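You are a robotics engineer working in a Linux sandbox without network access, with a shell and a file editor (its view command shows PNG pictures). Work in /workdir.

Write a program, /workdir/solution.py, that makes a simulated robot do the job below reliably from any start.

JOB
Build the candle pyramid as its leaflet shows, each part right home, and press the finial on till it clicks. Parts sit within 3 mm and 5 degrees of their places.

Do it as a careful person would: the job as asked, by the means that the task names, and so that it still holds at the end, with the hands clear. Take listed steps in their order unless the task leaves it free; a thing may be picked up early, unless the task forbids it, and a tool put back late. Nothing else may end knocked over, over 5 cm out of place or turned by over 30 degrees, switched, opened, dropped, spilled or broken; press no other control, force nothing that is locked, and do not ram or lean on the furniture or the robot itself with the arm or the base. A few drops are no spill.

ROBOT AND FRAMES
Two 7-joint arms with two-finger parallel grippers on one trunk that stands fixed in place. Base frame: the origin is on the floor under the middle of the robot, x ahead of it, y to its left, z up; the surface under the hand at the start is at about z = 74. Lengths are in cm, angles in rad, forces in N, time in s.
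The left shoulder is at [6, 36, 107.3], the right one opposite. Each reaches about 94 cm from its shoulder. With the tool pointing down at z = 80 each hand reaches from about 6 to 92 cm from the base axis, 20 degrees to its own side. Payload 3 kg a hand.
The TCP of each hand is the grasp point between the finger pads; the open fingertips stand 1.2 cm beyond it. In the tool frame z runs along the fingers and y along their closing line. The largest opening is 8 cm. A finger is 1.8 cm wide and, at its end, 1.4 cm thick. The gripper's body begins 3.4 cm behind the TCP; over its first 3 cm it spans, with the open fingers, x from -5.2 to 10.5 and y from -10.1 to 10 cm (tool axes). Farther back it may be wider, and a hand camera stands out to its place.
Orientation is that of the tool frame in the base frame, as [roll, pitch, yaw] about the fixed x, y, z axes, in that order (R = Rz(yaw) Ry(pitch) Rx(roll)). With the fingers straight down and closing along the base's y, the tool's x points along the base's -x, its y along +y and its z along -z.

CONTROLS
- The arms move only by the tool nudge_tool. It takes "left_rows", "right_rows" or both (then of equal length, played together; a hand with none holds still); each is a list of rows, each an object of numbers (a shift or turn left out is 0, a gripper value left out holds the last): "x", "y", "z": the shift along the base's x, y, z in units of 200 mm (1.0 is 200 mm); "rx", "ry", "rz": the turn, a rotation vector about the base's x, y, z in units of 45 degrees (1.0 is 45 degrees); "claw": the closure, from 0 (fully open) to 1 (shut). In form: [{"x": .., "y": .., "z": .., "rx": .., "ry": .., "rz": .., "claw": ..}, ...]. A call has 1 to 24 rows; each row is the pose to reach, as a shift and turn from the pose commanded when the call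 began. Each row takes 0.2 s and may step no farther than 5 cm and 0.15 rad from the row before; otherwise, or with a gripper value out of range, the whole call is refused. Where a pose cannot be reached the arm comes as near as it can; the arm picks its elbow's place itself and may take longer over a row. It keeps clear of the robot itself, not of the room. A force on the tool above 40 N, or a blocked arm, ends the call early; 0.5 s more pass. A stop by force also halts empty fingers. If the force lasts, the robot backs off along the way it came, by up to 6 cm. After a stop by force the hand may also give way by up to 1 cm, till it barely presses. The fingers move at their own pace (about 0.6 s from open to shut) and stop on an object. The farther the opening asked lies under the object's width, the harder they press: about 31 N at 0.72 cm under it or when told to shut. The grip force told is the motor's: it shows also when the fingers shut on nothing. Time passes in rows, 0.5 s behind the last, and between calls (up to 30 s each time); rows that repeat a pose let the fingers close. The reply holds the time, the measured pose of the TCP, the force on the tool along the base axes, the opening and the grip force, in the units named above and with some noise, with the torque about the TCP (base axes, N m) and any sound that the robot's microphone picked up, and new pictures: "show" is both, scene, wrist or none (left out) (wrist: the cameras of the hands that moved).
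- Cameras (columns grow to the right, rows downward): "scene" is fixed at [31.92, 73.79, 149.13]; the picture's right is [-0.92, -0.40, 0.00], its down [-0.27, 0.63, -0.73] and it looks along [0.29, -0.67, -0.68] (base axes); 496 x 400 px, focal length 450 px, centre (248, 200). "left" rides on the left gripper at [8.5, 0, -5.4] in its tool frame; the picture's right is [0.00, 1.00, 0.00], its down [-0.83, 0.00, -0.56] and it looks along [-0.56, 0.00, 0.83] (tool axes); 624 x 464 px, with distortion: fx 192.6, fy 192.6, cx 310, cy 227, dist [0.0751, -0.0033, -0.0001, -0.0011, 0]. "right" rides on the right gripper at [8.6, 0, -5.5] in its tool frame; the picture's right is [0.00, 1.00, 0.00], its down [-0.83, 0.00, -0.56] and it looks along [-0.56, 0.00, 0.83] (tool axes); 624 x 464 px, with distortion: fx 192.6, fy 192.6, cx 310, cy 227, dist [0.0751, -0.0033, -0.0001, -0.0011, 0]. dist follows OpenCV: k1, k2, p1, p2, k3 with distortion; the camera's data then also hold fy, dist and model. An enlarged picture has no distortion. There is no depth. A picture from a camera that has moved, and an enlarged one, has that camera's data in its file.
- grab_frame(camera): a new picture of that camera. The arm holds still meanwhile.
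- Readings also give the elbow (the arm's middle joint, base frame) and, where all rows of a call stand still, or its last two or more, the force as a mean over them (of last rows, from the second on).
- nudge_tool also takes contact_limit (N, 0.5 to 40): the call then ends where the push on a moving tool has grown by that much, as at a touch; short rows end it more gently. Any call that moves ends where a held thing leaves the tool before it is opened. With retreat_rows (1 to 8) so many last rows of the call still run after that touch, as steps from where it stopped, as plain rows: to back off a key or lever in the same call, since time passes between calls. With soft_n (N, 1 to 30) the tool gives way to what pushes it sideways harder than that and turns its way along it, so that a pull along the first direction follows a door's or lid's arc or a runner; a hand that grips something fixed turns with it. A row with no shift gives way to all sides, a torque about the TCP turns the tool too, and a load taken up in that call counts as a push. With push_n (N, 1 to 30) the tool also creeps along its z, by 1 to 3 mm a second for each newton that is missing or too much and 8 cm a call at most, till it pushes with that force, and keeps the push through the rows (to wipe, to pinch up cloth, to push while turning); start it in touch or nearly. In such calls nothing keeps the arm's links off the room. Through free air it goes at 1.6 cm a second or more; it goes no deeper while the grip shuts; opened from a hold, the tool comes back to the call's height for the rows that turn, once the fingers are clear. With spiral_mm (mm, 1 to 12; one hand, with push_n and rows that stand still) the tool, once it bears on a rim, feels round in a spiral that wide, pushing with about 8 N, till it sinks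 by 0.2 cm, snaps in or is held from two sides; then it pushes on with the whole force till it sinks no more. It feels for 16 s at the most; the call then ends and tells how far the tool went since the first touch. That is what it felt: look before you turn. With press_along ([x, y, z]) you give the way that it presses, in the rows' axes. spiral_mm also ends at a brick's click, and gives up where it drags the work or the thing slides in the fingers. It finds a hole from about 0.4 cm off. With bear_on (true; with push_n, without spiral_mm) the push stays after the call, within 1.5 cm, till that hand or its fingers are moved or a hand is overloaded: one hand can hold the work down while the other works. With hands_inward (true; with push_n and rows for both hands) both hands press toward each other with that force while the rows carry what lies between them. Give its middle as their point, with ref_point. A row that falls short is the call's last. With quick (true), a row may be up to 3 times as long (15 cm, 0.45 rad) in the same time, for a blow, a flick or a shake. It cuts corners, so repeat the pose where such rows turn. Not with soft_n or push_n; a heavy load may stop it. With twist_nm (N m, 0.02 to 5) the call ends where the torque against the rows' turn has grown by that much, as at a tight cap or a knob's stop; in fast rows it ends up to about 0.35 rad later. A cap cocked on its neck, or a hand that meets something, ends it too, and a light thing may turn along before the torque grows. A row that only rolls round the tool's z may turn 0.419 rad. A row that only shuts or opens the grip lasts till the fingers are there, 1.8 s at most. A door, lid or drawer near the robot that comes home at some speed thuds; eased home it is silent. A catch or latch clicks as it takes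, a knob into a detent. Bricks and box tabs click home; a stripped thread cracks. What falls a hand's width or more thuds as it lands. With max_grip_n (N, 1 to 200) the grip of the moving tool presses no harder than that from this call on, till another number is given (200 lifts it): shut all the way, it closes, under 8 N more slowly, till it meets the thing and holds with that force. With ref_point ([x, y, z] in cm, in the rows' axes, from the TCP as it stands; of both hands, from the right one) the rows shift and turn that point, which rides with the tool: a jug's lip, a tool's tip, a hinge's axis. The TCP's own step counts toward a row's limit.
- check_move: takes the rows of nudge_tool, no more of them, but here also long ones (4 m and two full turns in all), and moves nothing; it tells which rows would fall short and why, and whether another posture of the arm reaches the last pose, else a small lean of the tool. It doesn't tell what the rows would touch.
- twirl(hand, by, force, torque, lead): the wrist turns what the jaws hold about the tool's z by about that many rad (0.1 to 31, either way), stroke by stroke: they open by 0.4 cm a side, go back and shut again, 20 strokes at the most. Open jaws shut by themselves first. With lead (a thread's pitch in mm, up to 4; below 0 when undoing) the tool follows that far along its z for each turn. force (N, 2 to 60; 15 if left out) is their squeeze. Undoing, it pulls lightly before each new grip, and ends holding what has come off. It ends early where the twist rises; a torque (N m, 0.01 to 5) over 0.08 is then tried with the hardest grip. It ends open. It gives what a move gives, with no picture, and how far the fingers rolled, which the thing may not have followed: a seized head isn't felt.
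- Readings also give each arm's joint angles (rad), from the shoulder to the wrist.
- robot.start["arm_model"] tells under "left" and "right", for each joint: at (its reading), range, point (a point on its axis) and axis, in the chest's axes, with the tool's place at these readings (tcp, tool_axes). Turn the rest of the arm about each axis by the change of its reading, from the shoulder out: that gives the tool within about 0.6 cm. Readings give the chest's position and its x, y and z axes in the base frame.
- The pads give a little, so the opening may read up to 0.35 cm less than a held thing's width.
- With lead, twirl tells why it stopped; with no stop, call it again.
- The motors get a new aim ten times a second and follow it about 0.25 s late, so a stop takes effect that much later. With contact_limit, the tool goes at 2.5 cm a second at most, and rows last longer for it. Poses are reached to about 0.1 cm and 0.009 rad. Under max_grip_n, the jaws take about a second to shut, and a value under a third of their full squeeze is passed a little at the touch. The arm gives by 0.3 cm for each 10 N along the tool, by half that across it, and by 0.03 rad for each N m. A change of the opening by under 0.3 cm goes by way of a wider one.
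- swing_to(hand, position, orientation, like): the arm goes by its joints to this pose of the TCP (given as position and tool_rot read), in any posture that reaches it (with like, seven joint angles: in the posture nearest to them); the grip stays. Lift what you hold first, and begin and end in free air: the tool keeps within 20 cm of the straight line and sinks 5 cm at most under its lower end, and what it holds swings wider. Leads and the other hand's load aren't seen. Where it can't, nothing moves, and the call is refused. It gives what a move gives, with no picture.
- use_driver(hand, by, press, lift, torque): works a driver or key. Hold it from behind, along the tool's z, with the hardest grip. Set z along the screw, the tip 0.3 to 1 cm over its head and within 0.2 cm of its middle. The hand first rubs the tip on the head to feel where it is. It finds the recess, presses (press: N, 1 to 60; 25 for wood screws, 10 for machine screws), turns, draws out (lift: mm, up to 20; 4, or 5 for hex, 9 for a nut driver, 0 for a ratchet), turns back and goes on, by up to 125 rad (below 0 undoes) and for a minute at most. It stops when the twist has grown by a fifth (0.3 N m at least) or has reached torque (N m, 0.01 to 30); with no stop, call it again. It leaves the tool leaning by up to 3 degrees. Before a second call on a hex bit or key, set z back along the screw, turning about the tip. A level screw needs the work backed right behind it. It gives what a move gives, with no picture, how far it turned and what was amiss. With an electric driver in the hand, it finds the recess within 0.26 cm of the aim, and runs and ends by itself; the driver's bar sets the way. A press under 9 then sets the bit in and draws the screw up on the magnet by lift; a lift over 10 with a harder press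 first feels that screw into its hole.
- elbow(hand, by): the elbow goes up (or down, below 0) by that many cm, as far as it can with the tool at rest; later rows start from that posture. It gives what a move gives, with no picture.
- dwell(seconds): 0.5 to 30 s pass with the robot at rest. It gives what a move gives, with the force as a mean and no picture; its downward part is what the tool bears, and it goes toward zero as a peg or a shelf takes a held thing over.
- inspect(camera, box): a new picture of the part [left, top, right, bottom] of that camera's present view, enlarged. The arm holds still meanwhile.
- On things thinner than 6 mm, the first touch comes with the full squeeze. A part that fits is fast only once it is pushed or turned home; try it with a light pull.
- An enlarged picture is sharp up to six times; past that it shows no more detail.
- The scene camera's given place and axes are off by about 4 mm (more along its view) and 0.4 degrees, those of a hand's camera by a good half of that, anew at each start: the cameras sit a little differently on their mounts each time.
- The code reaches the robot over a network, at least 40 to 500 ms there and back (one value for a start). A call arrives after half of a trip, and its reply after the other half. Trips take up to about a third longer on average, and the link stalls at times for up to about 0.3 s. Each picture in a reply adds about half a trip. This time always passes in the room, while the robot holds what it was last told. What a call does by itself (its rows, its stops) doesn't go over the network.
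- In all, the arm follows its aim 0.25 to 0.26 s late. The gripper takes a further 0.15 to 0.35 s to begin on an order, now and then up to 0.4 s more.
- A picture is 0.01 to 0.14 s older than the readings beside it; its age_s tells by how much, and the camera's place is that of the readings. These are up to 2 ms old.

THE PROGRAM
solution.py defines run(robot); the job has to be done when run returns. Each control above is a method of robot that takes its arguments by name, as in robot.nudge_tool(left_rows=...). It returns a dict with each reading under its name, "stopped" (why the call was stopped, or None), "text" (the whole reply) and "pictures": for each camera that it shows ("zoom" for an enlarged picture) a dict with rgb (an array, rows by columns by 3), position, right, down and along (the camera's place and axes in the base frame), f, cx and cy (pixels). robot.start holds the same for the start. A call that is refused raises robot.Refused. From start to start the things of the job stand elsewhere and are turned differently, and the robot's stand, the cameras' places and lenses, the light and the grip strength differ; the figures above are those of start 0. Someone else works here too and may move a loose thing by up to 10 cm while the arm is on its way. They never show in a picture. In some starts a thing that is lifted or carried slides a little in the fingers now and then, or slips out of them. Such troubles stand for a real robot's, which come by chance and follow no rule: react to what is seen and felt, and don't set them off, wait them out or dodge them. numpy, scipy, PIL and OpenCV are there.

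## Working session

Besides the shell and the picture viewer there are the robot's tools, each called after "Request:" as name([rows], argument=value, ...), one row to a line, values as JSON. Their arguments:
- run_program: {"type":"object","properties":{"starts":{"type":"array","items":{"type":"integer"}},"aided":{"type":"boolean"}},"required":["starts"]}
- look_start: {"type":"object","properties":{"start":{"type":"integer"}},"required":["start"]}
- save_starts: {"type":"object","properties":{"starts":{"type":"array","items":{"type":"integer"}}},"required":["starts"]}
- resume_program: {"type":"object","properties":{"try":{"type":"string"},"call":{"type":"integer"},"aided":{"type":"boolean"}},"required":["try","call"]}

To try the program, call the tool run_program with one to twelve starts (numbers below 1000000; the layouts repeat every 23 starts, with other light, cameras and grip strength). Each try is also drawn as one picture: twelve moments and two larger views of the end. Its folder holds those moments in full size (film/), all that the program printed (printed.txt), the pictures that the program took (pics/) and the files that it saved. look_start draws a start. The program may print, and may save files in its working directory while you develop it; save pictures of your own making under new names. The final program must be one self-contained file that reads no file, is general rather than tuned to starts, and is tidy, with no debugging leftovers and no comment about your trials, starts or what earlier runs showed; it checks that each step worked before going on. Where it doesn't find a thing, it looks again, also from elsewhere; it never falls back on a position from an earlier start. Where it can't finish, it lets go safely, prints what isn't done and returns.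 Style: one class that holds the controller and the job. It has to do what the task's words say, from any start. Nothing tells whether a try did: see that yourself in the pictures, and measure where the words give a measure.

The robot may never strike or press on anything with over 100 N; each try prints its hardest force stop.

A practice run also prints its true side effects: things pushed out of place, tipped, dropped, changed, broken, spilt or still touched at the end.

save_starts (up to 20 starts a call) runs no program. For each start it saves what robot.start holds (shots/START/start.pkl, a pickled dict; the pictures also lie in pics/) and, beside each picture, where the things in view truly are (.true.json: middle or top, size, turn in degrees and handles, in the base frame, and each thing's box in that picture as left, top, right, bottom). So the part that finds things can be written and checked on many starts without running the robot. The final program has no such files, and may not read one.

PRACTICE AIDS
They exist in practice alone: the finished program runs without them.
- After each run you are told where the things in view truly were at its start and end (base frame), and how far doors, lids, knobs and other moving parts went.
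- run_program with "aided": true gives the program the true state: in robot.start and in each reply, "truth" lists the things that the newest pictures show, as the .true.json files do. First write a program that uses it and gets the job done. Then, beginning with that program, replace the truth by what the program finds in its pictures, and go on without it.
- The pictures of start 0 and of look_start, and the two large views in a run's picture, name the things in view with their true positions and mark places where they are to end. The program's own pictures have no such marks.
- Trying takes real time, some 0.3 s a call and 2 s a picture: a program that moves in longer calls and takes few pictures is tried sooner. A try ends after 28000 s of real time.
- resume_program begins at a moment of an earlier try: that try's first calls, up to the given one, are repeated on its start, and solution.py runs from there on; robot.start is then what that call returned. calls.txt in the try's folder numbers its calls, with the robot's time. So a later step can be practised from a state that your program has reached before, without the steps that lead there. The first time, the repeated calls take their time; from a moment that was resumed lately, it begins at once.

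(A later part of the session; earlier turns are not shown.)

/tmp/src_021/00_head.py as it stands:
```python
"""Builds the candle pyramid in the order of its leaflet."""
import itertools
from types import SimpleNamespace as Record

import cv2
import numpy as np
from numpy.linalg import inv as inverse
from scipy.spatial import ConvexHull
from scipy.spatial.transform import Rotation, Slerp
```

```bash
cd /workdir; cat src/00_head.py src/10_geometry.py src/20_parts.py src/25_maps.py
```

```text
"""Builds the candle pyramid in the order of its leaflet."""
import contextlib
import itertools
import re
from types import SimpleNamespace as Record

import cv2
import numpy as np
from numpy.linalg import inv as inverse
from scipy.linalg import block_diag
from scipy.spatial import ConvexHull
from scipy.spatial.transform import Rotation, Slerp

# ---------------------------------------------------------------- poses and solids (cm, rad)
UP = np.array([0.0, 0.0, 1.0])


def pose(position=(0, 0, 0), turn=(0, 0, 0)):
    """4x4 pose from a position and a rotation vector."""
    result = np.eye(4)
    result[:3, :3] = cv2.Rodrigues(np.array(turn, float))[0]
    result[:3, 3] = position
    return result


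def spin(angle):
    return pose(turn=(0, 0, angle))


def moved(place, points):
    return points @ place[:3, :3].T + place[:3, 3]


def turn_of(place):
    return Rotation.from_matrix(place[..., :3, :3]).as_rotvec()


def shifted(place, shift=(0, 0, 0), turn=(0, 0, 0)):
    """The pose shifted, and turned about its own origin, along the outer axes."""
    result = pose(turn=turn) @ place
    result[:3, 3] = place[:3, 3] + shift
    return result


def raised(place, height):
    return shifted(place, height * UP)


def length(vectors):
    return np.sqrt(np.square(vectors).sum(-1))


def unit(vectors):
    vectors = np.asarray(vectors, float)
    return vectors / np.maximum(length(vectors), 1e-9)[..., None]


def angle_between(a, b):
    return np.arccos(np.clip((unit(a) * unit(b)).sum(-1), -1, 1))


def turn_between(a, b):
    """The angles by which two poses, or two stacks of poses, are turned against each other."""
    return np.arccos(np.clip(((a[..., :3, :3] * b[..., :3, :3]).sum((-2, -1)) - 1) / 2, -1, 1))


def wrapped(angle, period=2 * np.pi):
    return (angle + period / 2) % period - period / 2


def heading(place):
    return np.arctan2(place[1, 0], place[0, 0])


def levelled(place, direction=UP):
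    """The pose turned by the least amount that lays its z axis along the direction."""
    axis = place[:3, 2]
    return shifted(place, turn=unit(np.cross(axis, direction)) * angle_between(axis, direction))


def polar(radius, angles, height=0.0):
    return np.stack(np.broadcast_arrays(radius * np.cos(angles), radius * np.sin(angles), height), -1)


def circle(radius, corners=24):
    return polar(radius, np.arange(corners) * 2 * np.pi / corners)[:, :2]


def rectangle(x0, x1, y0, y1):
    return [(x0, y0), (x1, y0), (x1, y1), (x0, y1)]


def fractions(span, step):
    count = max(1, int(span / step + 0.537))
    return (np.arange(count) + 0.5) / count


def distance_table(outline):
    """Signed distance to a polygon on a grid, as (table, origin, cell)."""
    cell = max(0.04, np.ptp(outline, axis=0).max() / 160)
    origin = outline.min(0) - 1.5
    shape = ((outline.max(0) + 1.5 - origin) / cell).astype(int) + 1
    grid = origin + cell * np.moveaxis(np.indices(shape), 0, -1)
    nearest, inside = np.full(shape, np.inf), np.zeros(shape, bool)
    for a, b in zip(outline, np.roll(outline, -1, 0)):
        side, offset = b - a, grid - a
        along = np.clip(offset @ side / max(side @ side, 1e-12), 0, 1)
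        nearest = np.minimum(nearest, length(offset - along[..., None] * side))
        left = side[0] * offset[..., 1] - side[1] * offset[..., 0] > 0
        inside ^= ((a[1] <= grid[..., 1]) != (b[1] <= grid[..., 1])) & (left == (side[1] > 0))
    return np.where(inside, -nearest, nearest).astype(np.float32), origin, cell


def make_solid(edges, faces, outline, low, high, lathed, material, place, hollow):
    """edges: rows of point, tangent, two face normals and crease (1 convex, -1 concave, 0 smooth)."""
    def stacked(groups):
        return np.concatenate([np.stack(np.broadcast_arrays(*group), -2).reshape(-1, len(group), 3)
                               for group in groups]) @ place[:3, :3].T

    crease = np.concatenate([np.full(np.prod(np.broadcast(*e[:4]).shape) // 3, e[4]) for e in edges])
    edges, faces = stacked([e[:4] for e in edges]), stacked(faces)
    edges[:, 0] += place[:3, 3]
    faces[:, 0] += place[:3, 3]
    return Record(edges=edges, crease=crease, faces=faces, outline=outline, table=None, low=np.array(low),
                  high=np.array(high), lathed=lathed, material=material, local=inverse(place), hollow=hollow,
                  corners=edges[ConvexHull(edges[:, 0]).vertices, 0])


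def crease_of(side, following):
    if angle_between(side, following) < 0.45:
        return 0
    return 1 if side[0] * following[1] - side[1] * following[0] > 0 else -1


def lathe(material, profile, place=np.eye(4), step=0.2):
    """Solid of revolution about z; the profile runs in (radius, height) from the underside to the top."""
    profile = np.array(profile, float)
    sides = unit(np.diff(profile, axis=0))
    edges, faces = [], []
    for i, (a, b) in enumerate(zip(profile, profile[1:])):
        out, rise = sides[i][1], -sides[i][0]
        if i > 0 and a[0] > 0.05:
            ring = 2 * np.pi * fractions(max(6.3 * a[0], 20 * step), step)
            edges.append((polar(a[0], ring, a[1]), polar(1, ring + np.pi / 2), polar(out, ring, rise),
                          polar(sides[i - 1][1], ring, -sides[i - 1][0]), crease_of(sides[i - 1], sides[i])))
        if abs(out) > 0.1:
            ring, half = 2 * np.pi * fractions(48, 1), np.pi / 48
            line = a + fractions(length(b - a), step)[:, None] * (b - a)
            edges.append((polar(line[:, :1], ring, line[:, 1:]), polar(sides[i][0], ring, sides[i][1]),
                          polar(out, ring - half, rise), polar(out, ring + half, rise), 0))
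        for radius, height in a + fractions(length(b - a), 1.6 * step)[:, None] * (b - a):
            ring = 2 * np.pi * fractions(6.3 * radius, 1.6 * step)
            faces.append((polar(radius, ring, height), polar(out, ring, rise)))
    radius, heights = profile[:, 0].max(), profile[:, 1]
    outline = np.vstack([profile, profile[::-1] * [-1, 1]])
    return make_solid(edges, faces, outline, (-radius, -radius, heights.min()), (radius, radius, heights.max()),
                      True, material, place, False)


def prism(material, outline, bottom, top, place=np.eye(4), step=0.2, hollow=False):
    """A counter-clockwise outline drawn out along z; a hollow one only adds the rims of a hole."""
    outline = np.array(outline, float)
    corners = np.c_[outline, np.zeros(len(outline))]
    sides = np.roll(corners, -1, 0) - corners
    normals = np.cross(unit(sides), UP) * (-1 if hollow else 1)
    heights = (bottom + fractions(top - bottom, step) * (top - bottom))[:, None] * UP
    edges, faces = [], []
    for i, (corner, side, normal) in enumerate(zip(corners, sides, normals)):
        line = corner + fractions(length(side), step)[:, None] * side
        edges += [(line + top * UP, unit(side), normal, UP, 1), (line + bottom * UP, unit(side), normal, -UP, 1)]
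        if not hollow:
            edges.append((corner + heights, UP, normal, normals[i - 1], crease_of(sides[i - 1], side)))
            faces.append((line[::2, None] + heights[::2], normal))
    low, high = outline.min(0), outline.max(0)
    grid = np.array(list(itertools.product(*(a + fractions(b - a, 1.6 * step) * (b - a) for a, b in zip(low, high)))))
    grid = grid[[cv2.pointPolygonTest(outline.astype(np.float32), tuple(p), False) > 0 for p in grid]]
    faces += [(np.c_[grid, np.full(len(grid), z)], way * UP) for z, way in ((top, 1), (bottom, -1))]
    return make_solid(edges, faces, outline, (*low, bottom), (*high, top), False, material, place, hollow)


def block(material, x, y, z, place=np.eye(4), step=0.2):
    return prism(material, rectangle(*x, *y), *z, place, step)


def solid_distance(solid, points):
    """Signed distance of points, given in the solid's own axes."""
    if solid.table is None:
        solid.table = distance_table(solid.outline)
    table, origin, cell = solid.table
    x, y, z = points[..., 0], points[..., 1], points[..., 2]
    u, v = (np.hypot(x, y), z) if solid.lathed else (x, y)
    u, v = (u - origin[0]) / cell + 0.5, (v - origin[1]) / cell + 0.5
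    i, j = np.clip(u, 0, table.shape[0] - 1), np.clip(v, 0, table.shape[1] - 1)
    flat = table[i.astype(int), j.astype(int)] + cell * np.maximum(np.abs(u - i), np.abs(v - j))
    if solid.lathed:
        return flat
    axial = np.maximum(solid.low[2] - z, z - solid.high[2])
    return np.where((flat > 0) & (axial > 0), np.hypot(flat, axial), np.maximum(flat, axial))


def shape_distance(shape, points):
    return np.min([solid_distance(s, moved(s.local, points)) for s in shape.solids], 0)


def make_shape(*solids):
    """Unites solids, leaving out the edges and faces that lie within another of them."""
    shape = Record(solids=[s for s in solids if not s.hollow])
    holes = [s for s in solids if s.hollow]

    def outside(others, points):
        return np.all([np.ones(len(points), bool)] + [solid_distance(o, moved(o.local, points)) > 0 for o in others], 0)

    def rest(solid):
        return [] if solid.hollow else [o for o in shape.solids if o is not solid]

    kept = np.concatenate([outside(rest(s), s.edges[:, 0] - 0.06 * unit(s.edges[:, 2:].sum(1))) for s in solids])
    shape.edges = np.concatenate([s.edges for s in solids])[kept]
    shape.crease = np.concatenate([s.crease for s in solids])[kept]
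    kept = np.concatenate([outside(rest(s), s.faces[:, 0] + 0.05 * s.faces[:, 1])
                           & outside(holes, s.faces[:, 0] - 0.05 * s.faces[:, 1]) for s in shape.solids])
    shape.faces = np.concatenate([s.faces for s in shape.solids])[kept]
    shape.materials = np.concatenate([np.full(len(s.faces), s.material) for s in shape.solids])[kept]
    points = shape.edges[:, 0]
    shape.hull = points[ConvexHull(points).vertices]
    shape.middle = (points.min(0) + points.max(0)) / 2
    shape.radius = length(points - shape.middle).max()
    return shape


def hidden(points, eye, bodies):
    """Which points one of the bodies, each a (shape, pose), hides from the eye."""
    result = np.zeros(len(points), bool)
    rays = eye - points
    reach = length(rays)
    rays = rays / reach[:, None]
    for shape, place in bodies:
        offset = moved(place, shape.middle) - points
        along = np.clip((offset * rays).sum(1), 0, reach)
        passing = np.flatnonzero((length(offset - along[:, None] * rays) < shape.radius) & ~result)
        for solid in shape.solids if len(passing) else ():
            local = solid.local @ inverse(place)
            start, way = moved(local, points[passing]), rays[passing] @ local[:3, :3].T + 1e-9
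            ends = np.stack([(solid.low - start) / way, (solid.high - start) / way])
            enter, leave = np.maximum(ends.min(0).max(1), 0.05), np.minimum(ends.max(0).min(1), reach[passing] - 2.5)
            hit = np.flatnonzero(enter < leave)
            if len(hit):
                steps = enter[hit, None] + (leave - enter)[hit, None] * fractions(14, 1)
                depth = solid_distance(solid, start[hit, None] + steps[..., None] * way[hit, None]).min(1)
                result[passing[hit[depth < -0.035]]] = True
    return result


def outline_points(shape, place, eye, others=(), most=500):
    """Indices of the edge samples that show as lines from the eye."""
    sight = moved(inverse(place), eye) - shape.edges[:, 0]
    a, b = ((sight * shape.edges[:, k]).sum(1) > 0 for k in (2, 3))
    index = np.flatnonzero(np.where(a & b, shape.crease != 0, (a ^ b) & (shape.crease >= 0)))
    if len(index) > most:
        index = index[np.linspace(0, len(index) - 1, most).astype(int)]
    return index[~hidden(moved(place, shape.edges[index, 0]), eye, [(shape, place), *others])]


# ---------------------------------------------------------------- the things of the job
PALE, OAK, WALNUT, CHERRY, RED, FIR, BRASS, WHITE, FELT, TABLE, PAPER, STEEL = range(12)
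ACROSS_X = pose(turn=np.full(3, 2 * np.pi / 3 / np.sqrt(3)))    # draws a (y, z) outline out along x
ACROSS_Y = pose(turn=(np.pi / 2, 0, 0))                         # draws an (x, z) outline out along y
BASE_TOP, DISC_TOP, SHAFT_TOP, HUB_TOP, TRAY_TOP = 2.19, 0.77, 14.08, 1.8, 0.9
CUPS = [(x, y, BASE_TOP) for x in (-5.53, 5.53) for y in (-6.59, 6.59)]
PEGS = [spin(k * 2 * np.pi / 3) @ pose((4, 0, DISC_TOP)) for k in range(3)]
SOCKETS = [spin(k * np.pi / 3) @ pose((2, 0, HUB_TOP)) for k in range(6)]
SQUARE = np.array(rectangle(-0.36, 0.36, -0.36, 0.36))


def turned(material, *profile, place=np.eye(4), step=0.2):
    """A lathed solid with flat ends, from its profile as radius, height, radius, height, ..."""
    corners = np.reshape(profile, (-1, 2))
    return lathe(material, np.vstack([corners[0] * (0, 1), corners, corners[-1] * (0, 1)]), place, step)


def bore(radius, bottom, top, x=0.0):
    return prism(WALNUT, circle(radius, 12), bottom, top, pose((x, 0, 0)), hollow=True)


def base_shape():
    angles = np.arange(96) * np.pi / 48
    rim = polar(10.3 + 0.55 * np.abs(np.cos(8 * angles)), angles)[:, :2]
    cups = [turned(BRASS, 1.48, 0, 1.48, .17, .93, .17, .93, 1.45, .98, 1.45, .98, 1.6, .725, 1.6, .725, .2,
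                   place=pose(cup)) for cup in CUPS]
    return make_shape(prism(WALNUT, rim, 0, .72, step=.35), turned(WALNUT, 10.3, .7, 10.3, BASE_TOP, step=.35), *cups,
                      turned(BRASS, 1.2, 0, 1.2, .19, .39, .19, .39, 2.88, .29, 2.98, place=pose((0, 0, BASE_TOP))),
                      bore(.52, .8, BASE_TOP, -7.8), bore(.52, .8, BASE_TOP, 7.8))


def turntable_shape():
    return make_shape(turned(PALE, 5.79, 0, 5.79, DISC_TOP, step=.25),
                      turned(PALE, 1.29, DISC_TOP, 1.1, 1.12, 1.1, 3.39, .6, 4, .6, SHAFT_TOP),
                      turned(BRASS, .328, SHAFT_TOP, .328, 16.89, .25, 16.97), bore(.43, 0, 3),
                      *[turned(PALE, .3, 0, .3, 1.04, .22, 1.12, place=peg) for peg in PEGS])


def pillar_shape():
    half = np.reshape([.38, 0, .484, .12, .484, 1.34, .885, 1.34, .885, 2.15, .57, 2.43, .85, 2.79, .6, 3.25, .85, 5,
                       .896, 6.845], (-1, 2))
    return make_shape(turned(CHERRY, *half, *(half[-2::-1] * (1, -1) + (0, 13.69))))


def bar_shape():
    end, middle = polar(1.6, np.linspace(-2.29, 2.29, 17)) + (7.81, 0, 0), polar(1.8, np.linspace(.73, 2.41, 8))
    half = np.vstack([end, middle])[:, :2]
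    return make_shape(prism(WALNUT, np.vstack([half, -half]), 0, 1.38),
                      bore(.553, 0, 1.38, -7.81), bore(.7, 0, 1.38), bore(.553, 0, 1.38, 7.81))


def vane_peg():
    return block(PALE, (-.33, .33), (-.33, .33), (-1.29, .05), step=.12)


def vane_shape():
    half = np.reshape([3.2, .55, 7.37, 2, 8.4, 2.18, 9.05, 2.01, 9.66, 1.69, 10.24, .98], (-1, 2))
    blade = np.vstack([half * (1, -1), (10.47, 0), half[::-1]])
    return make_shape(block(PALE, (-.54, 3.27), (-.58, .58), (0, 1.15), step=.15), vane_peg(),
                      prism(PALE, blade, -.115, .115, pose((0, 0, .57), (np.pi / 6, 0, 0))))


def stem_roll(angle):
    """The motion that rolls a vane about its stem."""
    return pose((0, 0, .575), (angle, 0, 0)) @ pose((0, 0, -.575))


def tray_shape(*racks):
    return make_shape(block(FELT, (-16, 16), (-12.5, 12.5), (0, TRAY_TOP), step=.45),
                      *[block(OAK, x, y, (TRAY_TOP - .05, top), step=.3) for x, y, top in racks])


def make_kind(name, shape, period, mark, material, rests=(), count=1):
    """period: the turn about z after which it looks the same (0 if round); mark: a point within its main
    material; rests: the (roll, pitch) in degrees in which it can lie, apart from upright."""
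    rests = [pose(turn=Rotation.from_euler('xy', rest, degrees=True).as_rotvec()) for rest in [(0, 0), *rests]]
    return Record(name=name, shape=shape, period=period, mark=np.array(mark, float), material=material, rests=rests,
                  count=count, key=None, tray=None, slots=[], carrier=None)


def detail(shape, inside):
    """The part of a shape whose points pass a test."""
    edges, faces = inside(shape.edges[:, 0]), inside(shape.faces[:, 0])
    return Record(edges=shape.edges[edges], crease=shape.crease[edges], faces=shape.faces[faces],
                  materials=shape.materials[faces], middle=shape.middle, radius=shape.radius)


BASE = make_kind('base', base_shape(), np.pi, (0, 8, BASE_TOP), WALNUT)
TURNTABLE = make_kind('turntable', turntable_shape(), 2 * np.pi / 3, (-3, 0, DISC_TOP), PALE, [(0, 108)])
TREE = make_kind('fir tree', make_shape(
    turned(PALE, 1.1, 0, 1.1, 1.58), bore(.35, 0, 1),
    turned(FIR, 1.49, 1.58, .7, 2.88, 1.195, 2.88, .5, 4.18, .84, 4.18, .04, 5.99)), 0, (0, 0, 2.6), FIR,
    [(0, 103)])
TOADSTOOL = make_kind('toadstool', make_shape(
    turned(WHITE, 1.1, 0, 1.1, 1.42, .95, 1.45, .72, 3.08), bore(.35, 0, 1),
    turned(RED, 1.445, 3.08, 1.39, 3.56, 1.14, 4.05, .85, 4.3, .45, 4.5)), 0, (0, 0, 3.6), RED, [(0, 84)])
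ACORN = make_kind('acorn', make_shape(
    turned(WALNUT, 1.1, 0, 1.1, 1.38, .72, 1.4, 1.38, 2.16, 1.37, 2.82), bore(.35, 0, 1),
    turned(CHERRY, 1.22, 2.82, 1.23, 3.89, .785, 4.56, .1, 5.25)), 0, (0, 0, 3.7), CHERRY, [(0, 91)])
CANDLE = make_kind('candle', make_shape(turned(RED, .6, 0, .694, .09, .694, 5.75, .15, 6.5)), 0, (0, 0, 3), RED,
                   [(0, 90)], 4)
PILLAR = make_kind('pillar', pillar_shape(), 0, (0, 0, 6.85), CHERRY, [(0, 90)], 2)
BAR = make_kind('bridge bar', bar_shape(), np.pi, (3.5, 0, .7), WALNUT, [(90, 0)])
HUB = make_kind('hub', make_shape(
    turned(CHERRY, 2.895, 0, 2.895, HUB_TOP), bore(.374, 0, HUB_TOP),
    *[prism(CHERRY, SQUARE, -1.4, 0, socket, .12, hollow=True) for socket in SOCKETS]), np.pi / 3, (0, 0, .9), CHERRY,
    [(0, 90)])
VANE = make_kind('vane', vane_shape(), 2 * np.pi, (7.6, 0, .57), PALE, [(-37, 8), (-80, -6), (155, 4), (102, -6)], 6)
FINIAL = make_kind('finial', make_shape(
    turned(WALNUT, 1.1, 0, 1.09, .43, .8, .7, 1.11, 1.5, 1.08, 2.41, .68, 2.88, .18, 3.41), bore(.39, 0, 1)), 0,
    (0, 0, 1.7), WALNUT, [(0, 90)])
CANDLE_TRAY = make_kind('candle tray', tray_shape(((10.5, 13.5), (-11, 11), 2.4), ((-3, 7.5), (-9.5, -6.5), 2.4)),
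                        2 * np.pi, (0, 0, TRAY_TOP), FELT)
VANE_TRAY = make_kind('vane tray', tray_shape(((-15, 15), (8.8, 11.2), 2.72)), 2 * np.pi, (0, 0, TRAY_TOP), FELT)
LEAFLET = make_kind('leaflet', make_shape(
    prism(PAPER, [(0, 0), (19.8, 0), (12.5, 27.3), (-.2, .5)], -21, 21, ACROSS_Y, .6)), 2 * np.pi, (1, 0, 4), PAPER)

# What tells how a thing is turned, and where the racks hold parts.
TURNTABLE.key = detail(TURNTABLE.shape, lambda p: (np.abs(length(p[:, :2]) - 4) < .4) & (p[:, 2] > DISC_TOP / 2))
HUB.key = detail(HUB.shape, lambda p: (np.abs(length(p[:, :2]) - 2) < .6) & (p[:, 2] > HUB_TOP / 2))
for tray in CANDLE_TRAY, VANE_TRAY:
    tray.key = detail(tray.shape, lambda p: p[:, 2] > TRAY_TOP + .3)
VANE_PEG = make_shape(vane_peg())
CANDLE.tray, CANDLE.slots = CANDLE_TRAY, [pose((12, 5.5 * k - 8.25, TRAY_TOP)) for k in range(4)]
PILLAR.tray, PILLAR.slots = CANDLE_TRAY, [pose((x, -8, 1.05)) for x in (-.45, 5.55)]
VANE.tray = VANE_TRAY
VANE.slots = [pose((5.2 * k - 13, 10, 2.74), (0, 0, -np.pi / 2)) @ pose(turn=(0, .05, 0)) for k in range(6)]


# ---------------------------------------------------------------- height maps of the table
TABLE_HEIGHT = 74.0
MAP_ORIGIN, MAP_CELL, MAP_SHAPE = np.array([20.0, -75.0]), 0.25, (400, 640)
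MAP_SPOTS = (MAP_ORIGIN + MAP_CELL * np.moveaxis(np.indices(MAP_SHAPE), 0, -1)).astype(np.float32)


def cells_of(points):
    return tuple(np.clip((points[..., k] - MAP_ORIGIN[k]) / MAP_CELL + 0.5, 0, MAP_SHAPE[k] - 1).astype(np.int32)
                 for k in (0, 1))


def height_at(heights, points):
    return heights[cells_of(points)]


def disc(radius):
    span = np.arange(-int(radius / MAP_CELL + 0.5), int(radius / MAP_CELL + 0.5) + 1) * MAP_CELL
    return np.uint8(np.hypot(span, span[:, None]) <= radius + MAP_CELL / 2)


def height_map(bodies, ground, ceiling=np.inf):
    """The top of the bodies over each cell, leaving out the solids that reach above the ceiling."""
    heights = np.full(MAP_SHAPE, -np.inf, np.float32)
    for shape, place in bodies:
        for solid in shape.solids:
            points = moved(place, np.vstack([solid.faces[:, 0], solid.edges[:, 0]]))
            if points[:, 2].max() < ceiling:
                np.maximum.at(heights, cells_of(points), points[:, 2])
    return np.maximum(cv2.morphologyEx(np.maximum(heights, 0), cv2.MORPH_CLOSE, np.ones((5, 5))), ground)
```

```bash
cd /workdir; cat src/30_edges.py src/50_arms.py
```

```text
# ---------------------------------------------------------------- fitting a shape to pictures
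def pixels_of(view, points):
    """Image coordinates and depths of points in a view."""
    local = (points - view.place[:3, 3]) @ view.place[:3, :3]
    depth = np.maximum(local[..., 2], 0.5)
    return view.f * local[..., :2] / depth[..., None] + view.centre, depth


def in_picture(view, pixels, border=2):
    return np.all((pixels >= border) & (pixels <= np.array(view.image.shape[1::-1]) - 1 - border), -1)


def sampled(image, pixels):
    flat = pixels.reshape(-1, pixels.shape[-2], 2).astype(np.float32)
    values = cv2.remap(image, flat, None, cv2.INTER_LINEAR, borderMode=cv2.BORDER_REPLICATE)
    return values.reshape(pixels.shape[:-1] + image.shape[2:])


def edge_matches(view, shape, place, index, reach):
    """The strongest picture edges within reach (cm) across each of the shape's edge samples."""
    points = moved(place, shape.edges[index, 0])
    pixels, depth = pixels_of(view, points)
    along = pixels_of(view, points + 0.01 * shape.edges[index, 1] @ place[:3, :3].T)[0] - pixels
    good = in_picture(view, pixels, 4) & (length(along) * depth / view.f > 0.0025)
    if good.sum() < 6:
        return None
    points, pixels, along, cell = points[good], pixels[good], unit(along[good]), depth[good] / view.f
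    across = along[:, ::-1] * [-1, 1]
    stride = max(1.0, reach / np.median(cell) / 24)
    count = int(reach / np.median(cell) / stride) + 4
    offsets = np.arange(-count, count + 1) * stride
    line = pixels[:, None] + offsets[:, None] * across[:, None]
    tones = np.mean([sampled(view.image, line + k * 1.5 * along[:, None]) for k in (-1, 0, 1)], 0)
    slope = length(tones[:, 2:] - tones[:, :-2])
    before, peak, after = slope[:, :-2], slope[:, 1:-1], slope[:, 2:]
    strength = peak / (tones[:, 2:-2].mean(-1) + 40) * ((peak > before) & (peak >= after))
    found = offsets[2:-2] + stride * 0.5 * (before - after) / np.minimum(before + after - 2 * peak, -1e-6)
    best = np.argsort(-strength, 1)[:, :5]
    strength, found = np.take_along_axis(strength, best, 1), np.take_along_axis(found, best, 1)
    normals = np.c_[across, -((pixels - view.centre) * across).sum(1) / view.f] @ view.place[:3, :3].T
    return Record(points=points, normals=normals, offsets=found * cell[:, None], cell=cell,
                  weights=strength ** 2 / (strength ** 2 + 0.09 ** 2))


def nearest_edges(matches, expected, spread):
    """Soft choice of each sample's edge around the expected offset, as (offset, weight)."""
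    spread = np.maximum(spread, 0.7 * matches.cell)
    likely = matches.weights * np.exp(-0.5 * ((matches.offsets - expected[:, None]) / spread[:, None]) ** 2)
    sharp = likely ** 2
    offset = (sharp * matches.offsets).sum(1) / np.maximum(sharp.sum(1), 1e-12)
    return offset, likely.max(1) ** 2 / (likely.max(1) + 0.1) / (spread / 0.02) ** 2


def joined(records):
    return Record(**{key: np.concatenate([vars(r)[key] for r in records]) for key in vars(records[0])})


def pose_rates(matches, origin):
    """How each sample moves across its edge when the shape shifts, or turns about the origin."""
    return np.c_[matches.normals, np.cross(matches.points - origin, matches.normals)]


def solve_matches(matches, rates, stiffness, drift, reach):
    """The step that best lays the samples on their edges within reach, held back by a prior."""
    step = np.zeros(rates.shape[1])
    for spread in np.geomspace(reach / 2, max(reach / 6, 0.015), 6):
        offset, weight = nearest_edges(matches, rates @ step, spread)
        weighted = rates.T * weight / 0.06 ** 2
        step = np.linalg.solve(weighted @ rates + stiffness, weighted @ offset - stiffness @ drift)
    return step


def stiffness_of(spreads, about):
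    """The prior of a pose that may shift along and turn about the axes of another by the spreads."""
    basis = np.kron(np.eye(2), about[:3, :3])
    return basis @ np.diag(1 / np.square(spreads)) @ basis.T


def fit_shape(shape, start, views, others, reach, spreads, about=None):
    """Refines a pose on the views' edges. spreads: how far it may shift along and turn about the axes of a
    pose, by default those of the base frame through its middle."""
    first = middle = pose(moved(start, shape.middle)) if about is None else about
    stiffness, centring = stiffness_of(spreads, first), inverse(start) @ first
    place, fine = start, False
    for attempt in itertools.count():
        if attempt == 0 or fine:
            shown = [outline_points(shape, place, v.place[:3, 3], [*others, *v.hands]) for v in views]
        found = [edge_matches(v, shape, place, index, reach) for v, index in zip(views, shown)]
        if not any(found):
            return Record(place=start, quality=0.0)
        matches = joined([m for m in found if m])
        rates = pose_rates(matches, middle[:3, 3])
        drift = np.r_[middle[:3, 3] - first[:3, 3], turn_of(middle @ inverse(first))]
        step = solve_matches(matches, rates, stiffness, drift, reach)
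        middle = shifted(middle, step[:3], step[3:])
        place = middle @ inverse(centring)
        if fine:
            break
        fine, reach = reach < 0.2, reach / 1.8
    misses = (matches.offsets - (rates @ step)[:, None]) / np.maximum(0.035, 0.9 * matches.cell[:, None])
    return Record(place=place, quality=(matches.weights * np.exp(-0.5 * misses ** 2)).max(1).mean())


def register(view, anchor, bodies, others):
    """Shifts a view till it agrees with the anchor view on where the bodies are, each given with its shape, its
    place, and the spreads and the pose about which it may move; moves the bodies to suit."""
    stiffness = block_diag(*[stiffness_of(body.spreads, body.about) for body in bodies], np.eye(3) / 0.15 ** 2)
    total = np.zeros(len(stiffness))
    for reach in .5, .3, .2, .12:
        found, rates = [], []
        for (k, body), seen in itertools.product(enumerate(bodies), (anchor, view)):
            covers = [*others, *seen.hands, *[(b.shape, b.place) for b in bodies if b is not body]]
            index = outline_points(body.shape, body.place, seen.place[:3, 3], covers)
            matches = edge_matches(seen, body.shape, body.place, index, reach)
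            if matches:
                own = np.kron(np.eye(len(bodies))[k], pose_rates(matches, body.about[:3, 3]))
                rates.append(np.c_[own, -matches.normals * (seen is view)])
                found.append(matches)
        if not found:
            return
        step = solve_matches(joined(found), np.vstack(rates), stiffness, total, reach)
        total, view.place = total + step, shifted(view.place, step[-3:])
        for body, motion in zip(bodies, step[:-3].reshape(-1, 2, 3)):
            body.place = shifted(body.about, *motion) @ inverse(body.about) @ body.place


def calibrate(arms, views, base):
    """Finds from the base's edges how the cameras sit on the hands and how the arms lie to each other; updates
    the arms and the views, and returns the base's pose."""
    stiffness = np.diag(1 / np.square([2, 2, .2, .003, .003, .1, *[.25, .25, .5, .005, .005, .005] * 2, .06, .06, .06]))
    total = np.r_[np.zeros(6), np.ravel([(a.correction[:3, 3], turn_of(a.correction)) for a in arms]), arms[1].shift]
    for reach in 1, .7, .5, .3, .2, .12, .1:
        found, rates = [], []
        for view in views:
            eye, k = view.place[:3, 3], view.arm is arms[1]
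            matches = edge_matches(view, BASE.shape, base, outline_points(BASE.shape, base, eye, view.hands), reach)
            if matches:
                camera = -pose_rates(matches, eye) @ np.kron(np.eye(2), view.place[:3, :3])
                own = pose_rates(matches, base[:3, 3])
                rates.append(np.c_[own, camera * (1 - k), camera * k, -matches.normals * k])
                found.append(matches)
        step = solve_matches(joined(found), np.vstack(rates), stiffness, total, reach)
        total, base = total + step, shifted(base, step[:3], step[3:6])
        arms[0].correction, arms[1].correction = (pose(*values) for values in total[6:18].reshape(2, 2, 3))
        arms[1].shift = total[18:]
        for view in views:
            view.place = shifted(view.given @ view.arm.correction, view.arm.shift)
    for arm in arms:
        own = [view for view in views if view.arm is arm]
        rates = np.vstack([np.c_[view.reading[:3, :3], np.eye(3)] for view in own] + [0.1 * np.eye(6)[3:]])
        offsets = np.ravel([view.given[:3, 3] - view.reading[:3, 3] for view in own] + [np.zeros(3)])
        arm.bias = np.linalg.lstsq(rates, offsets, rcond=None)[0][3:]
    return base


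# ---------------------------------------------------------------- the hands and the arms
FINGER = make_shape(prism(STEEL, [(0, 1.2), (0, -.5), (.9, -2.2), (.9, -3.4), (2.5, -3.4), (2.5, -2.2), (1.5, -.5),
                                  (1.5, 1.2)], -.9, .9, ACROSS_X, .33))
PALM = make_shape(
    prism(STEEL, [(-1.8, -3.4), (-2.3, -10.5), (2.3, -10.5), (1.8, -3.4)], -10.3, 10.3, ACROSS_Y, .6),
    prism(STEEL, [(-1.8, -3.5), (-3.2, -9), (-3.2, -11.3), (3.2, -11.3), (3.2, -9), (1.8, -3.5)], -6, 6, ACROSS_Y, .6))
FITTINGS = make_shape(
    block(STEEL, (-5.2, -2), (-1.7, 1.7), (-8.2, -4.4), step=.6),
    prism(STEEL, [(2.5, -9), (2.5, -10.5), (8, -9.2), (11.1, -6.9), (9.2, -4.8), (7.3, -6.1)], -1.3, 1.3, ACROSS_Y, .6),
    prism(STEEL, circle(4.6, 16), -16, -11.2, step=.8), prism(STEEL, circle(5.5, 16), -26, -16, step=1.5),
    block(STEEL, (-2.5, 2.5), (-9.5, 9.5), (-15.5, -11), step=1))
HAND_BALLS = np.array([(0, 0, -2), (0, -5, -7), (0, 5, -7), (6, 0, -7), (0, 0, -15), (0, 0, -23)], float)
FOREARM_BALLS = np.array([(-.5, 0), (4, 0), (8, 0), (8, 7), (6, 14), (2, 20), (0, 27), (0, 35)])    # inward, back
BALL, LINK = 7.0, 6.2   # the radius of these balls against the other arm, and against things
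FULL_OPENING = 8.0
CAMERA, CAMERA_PITCH = np.array([8.5, 0, -5.4]), 0.98    # its place on the hand, and its dip with the fingers down


def skin(shape, spacing):
    """Points about that far apart on a shape's surface, those on its creases first."""
    points = np.vstack([shape.edges[shape.crease > 0, 0], shape.faces[:, 0]])
    return points[np.unique(np.floor(points / spacing), axis=0, return_index=True)[1]].astype(np.float32)


FINGER_SKIN = np.vstack([FINGER.hull, skin(FINGER, 0.6)])
BODY_SKIN = np.vstack([PALM.hull, FITTINGS.hull, skin(PALM, 1.2), skin(FITTINGS, 1.2)])


def finger_places(opening):
    return [spin(angle) @ pose((0, opening / 2, 0)) for angle in (0, np.pi)]


def finger_skin(opening):
    return np.vstack([moved(place, FINGER_SKIN) for place in finger_places(opening)])


def hand_bodies(tool, opening):
    return [(FINGER, tool @ place) for place in finger_places(opening - 0.1)] + [(PALM, tool), (FITTINGS, tool)]


def pointing(position, yaw=0.0, tilt=0.0):
    """A tool pose with the fingers down, tilted ahead (camera low) and then turned about the vertical."""
    return pose(position, (0, 0, yaw)) @ pose(turn=(0, np.pi - tilt, 0))


def frame(position, axes):
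    place = pose(position)
    place[:3, :3] = Rotation.from_matrix(np.transpose(axes)).as_matrix()
    return place


def tool_pose(name, reply):
    return pose(reply[f'{name}_position'], Rotation.from_euler('xyz', reply[f'{name}_tool_rot']).as_rotvec())


def camera_pose(picture):
    return frame(picture['position'], [picture[axis] for axis in ('right', 'down', 'along')])


def make_arm(name, start):
    """An arm's kinematic model in the base frame and its camera, yet to be calibrated."""
    model, chest = start['arm_model'][name], frame(start['chest position'], start['chest axes'])
    axes, (low, high) = unit(model['axis']) @ chest[:3, :3].T, np.transpose(model['range'])
    margins = np.array([.08, .08, .08, .08, .08, .08, .25])
    picture = start['pictures'][name]
    lens = Record(f=picture['f'], centre=np.array([picture['cx'], picture['cy']]), dist=picture['dist'],
                  size=np.array(np.shape(picture['rgb'])[1::-1]),
                  mount=inverse(tool_pose(name, start)) @ camera_pose(picture))
    return Record(name=name, side=1 if name == 'left' else -1, at=np.array(model['at']), axes=axes,
                  points=moved(chest, np.array(model['point'])), crosses=np.cross(np.eye(3), axes[:, None]),
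                  home=chest @ frame(model['tcp'], model['tool_axes']),
                  low=np.maximum(low + margins, [-9, -9, -9, 0.62, -2.3, 0.2, -9]),
                  high=np.minimum(high - margins, [9, 9, 9, 9, 2.3, 9, 9]),
                  lens=lens, correction=np.eye(4), shift=np.zeros(3), bias=np.zeros(3), tone=None,
                  play=np.zeros(3), load=None, grip=None, failures=[])


def arm_chain(arm, joints):
    """The tool's poses, and each joint's points and axes, for rows of joint angles."""
    turn, shift = np.tile(np.eye(3), (len(joints), 1, 1)), 0
    points, axes = np.empty((2, len(joints), 7, 3))
    for k, angle in enumerate((joints - arm.at).T[..., None, None]):
        points[:, k], axes[:, k] = turn @ arm.points[k] + shift, turn @ arm.axes[k]
        cross = arm.crosses[k]
        turn = turn @ (np.eye(3) + np.sin(angle) * cross + (1 - np.cos(angle)) * (cross @ cross))
        shift = points[:, k] - turn @ arm.points[k]
    tools = np.tile(np.eye(4), (len(joints), 1, 1))
    tools[:, :3, :3], tools[:, :3, 3] = turn, shift
    return tools @ arm.home, points, axes


def arm_balls(arm, joints):
    """Centres of the balls that cover the forearm and the wrist."""
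    _, points, axes = arm_chain(arm, joints)
    wrist, inward, along = points[:, 5], -arm.side * axes[:, 5], axes[:, 4]
    back = along * np.sign(((points[:, 3] - wrist) * along).sum(1, keepdims=True))
    return wrist[:, None] + FOREARM_BALLS @ np.stack([inward, back], 1)


def spread_over(tools, points):
    """Points given in the tool frame, for each of the tool poses."""
    return points @ tools[:, :3, :3].transpose(0, 2, 1) + tools[:, None, :3, 3]


def solve_arm(arm, targets):
    """Joint angles with the elbow up for each tool pose, and their strain (infinite where out of reach)."""
    joints = np.tile(arm.at * [1, 1, 0, 1, 0, 1, 1], (len(targets), 1))
    middle, ease = (arm.low + arm.high) / 2, np.array([1, 1, .6, 1, 1, 1, 3])
    for attempt in range(16):
        tools, points, axes = arm_chain(arm, joints)
        twist = np.cross(tools[:, :3, :3], targets[:, :3, :3], axis=1).sum(2)
        error = np.c_[(targets[:, :3, 3] - tools[:, :3, 3]) / 40, twist / 2]
        if attempt == 0:
            match = (tools[:, :3, :2] * targets[:, :3, :2]).sum((1, 2))
            joints[:, 6] += np.arctan2((twist * axes[:, 6]).sum(1), match)
            continue
        rates = np.concatenate([np.cross(axes, tools[:, None, :3, 3] - points) / 40, axes], 2)
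        pull = -joints * [0, 0, .15, 0, .1, 0, 0] * (attempt < 12)
        eased = rates * ease[:, None]
        wanted = error - np.einsum('njk,nj->nk', rates, pull)
        step = pull + (eased @ np.linalg.solve(rates.transpose(0, 2, 1) @ eased + 0.004 * np.eye(6),
                                               wanted[..., None]))[..., 0]
        joints += step / np.maximum(1, np.abs(step).max(1, keepdims=True) / 0.5)
        joints[:, :6] = np.clip(joints[:, :6], arm.low[:6], arm.high[:6])
    joints[:, 6] = middle[6] + wrapped(joints[:, 6] - middle[6])
    margin = np.minimum(joints - arm.low, arm.high - joints)
    crossed = np.maximum(0, -arm.side * points[:, 5, 1] - 8)
    strain = np.square(np.maximum(0, 1 - margin / 0.4)).sum(1) + 0.2 * joints[:, 4] ** 2 + (crossed / 14) ** 2
    return joints, np.where((length(error) < 0.004) & (margin.min(1) >= 0) & (crossed < 28), strain, np.inf)


def within_reach(arm, tools):
    """The tool poses, with those that are too far away drawn in towards the shoulder."""
    tools, far = tools.copy(), np.arange(len(tools))
    for _ in range(10):
        joints, strain = solve_arm(arm, tools[far])
        far = far[np.isinf(strain) & (joints[:, 3] < arm.low[3] + 0.15)]
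        if not len(far):
            break
        tools[far, :2, 3] -= 1.5 * unit(tools[far, :2, 3] - arm.points[1, :2])
    return tools
```

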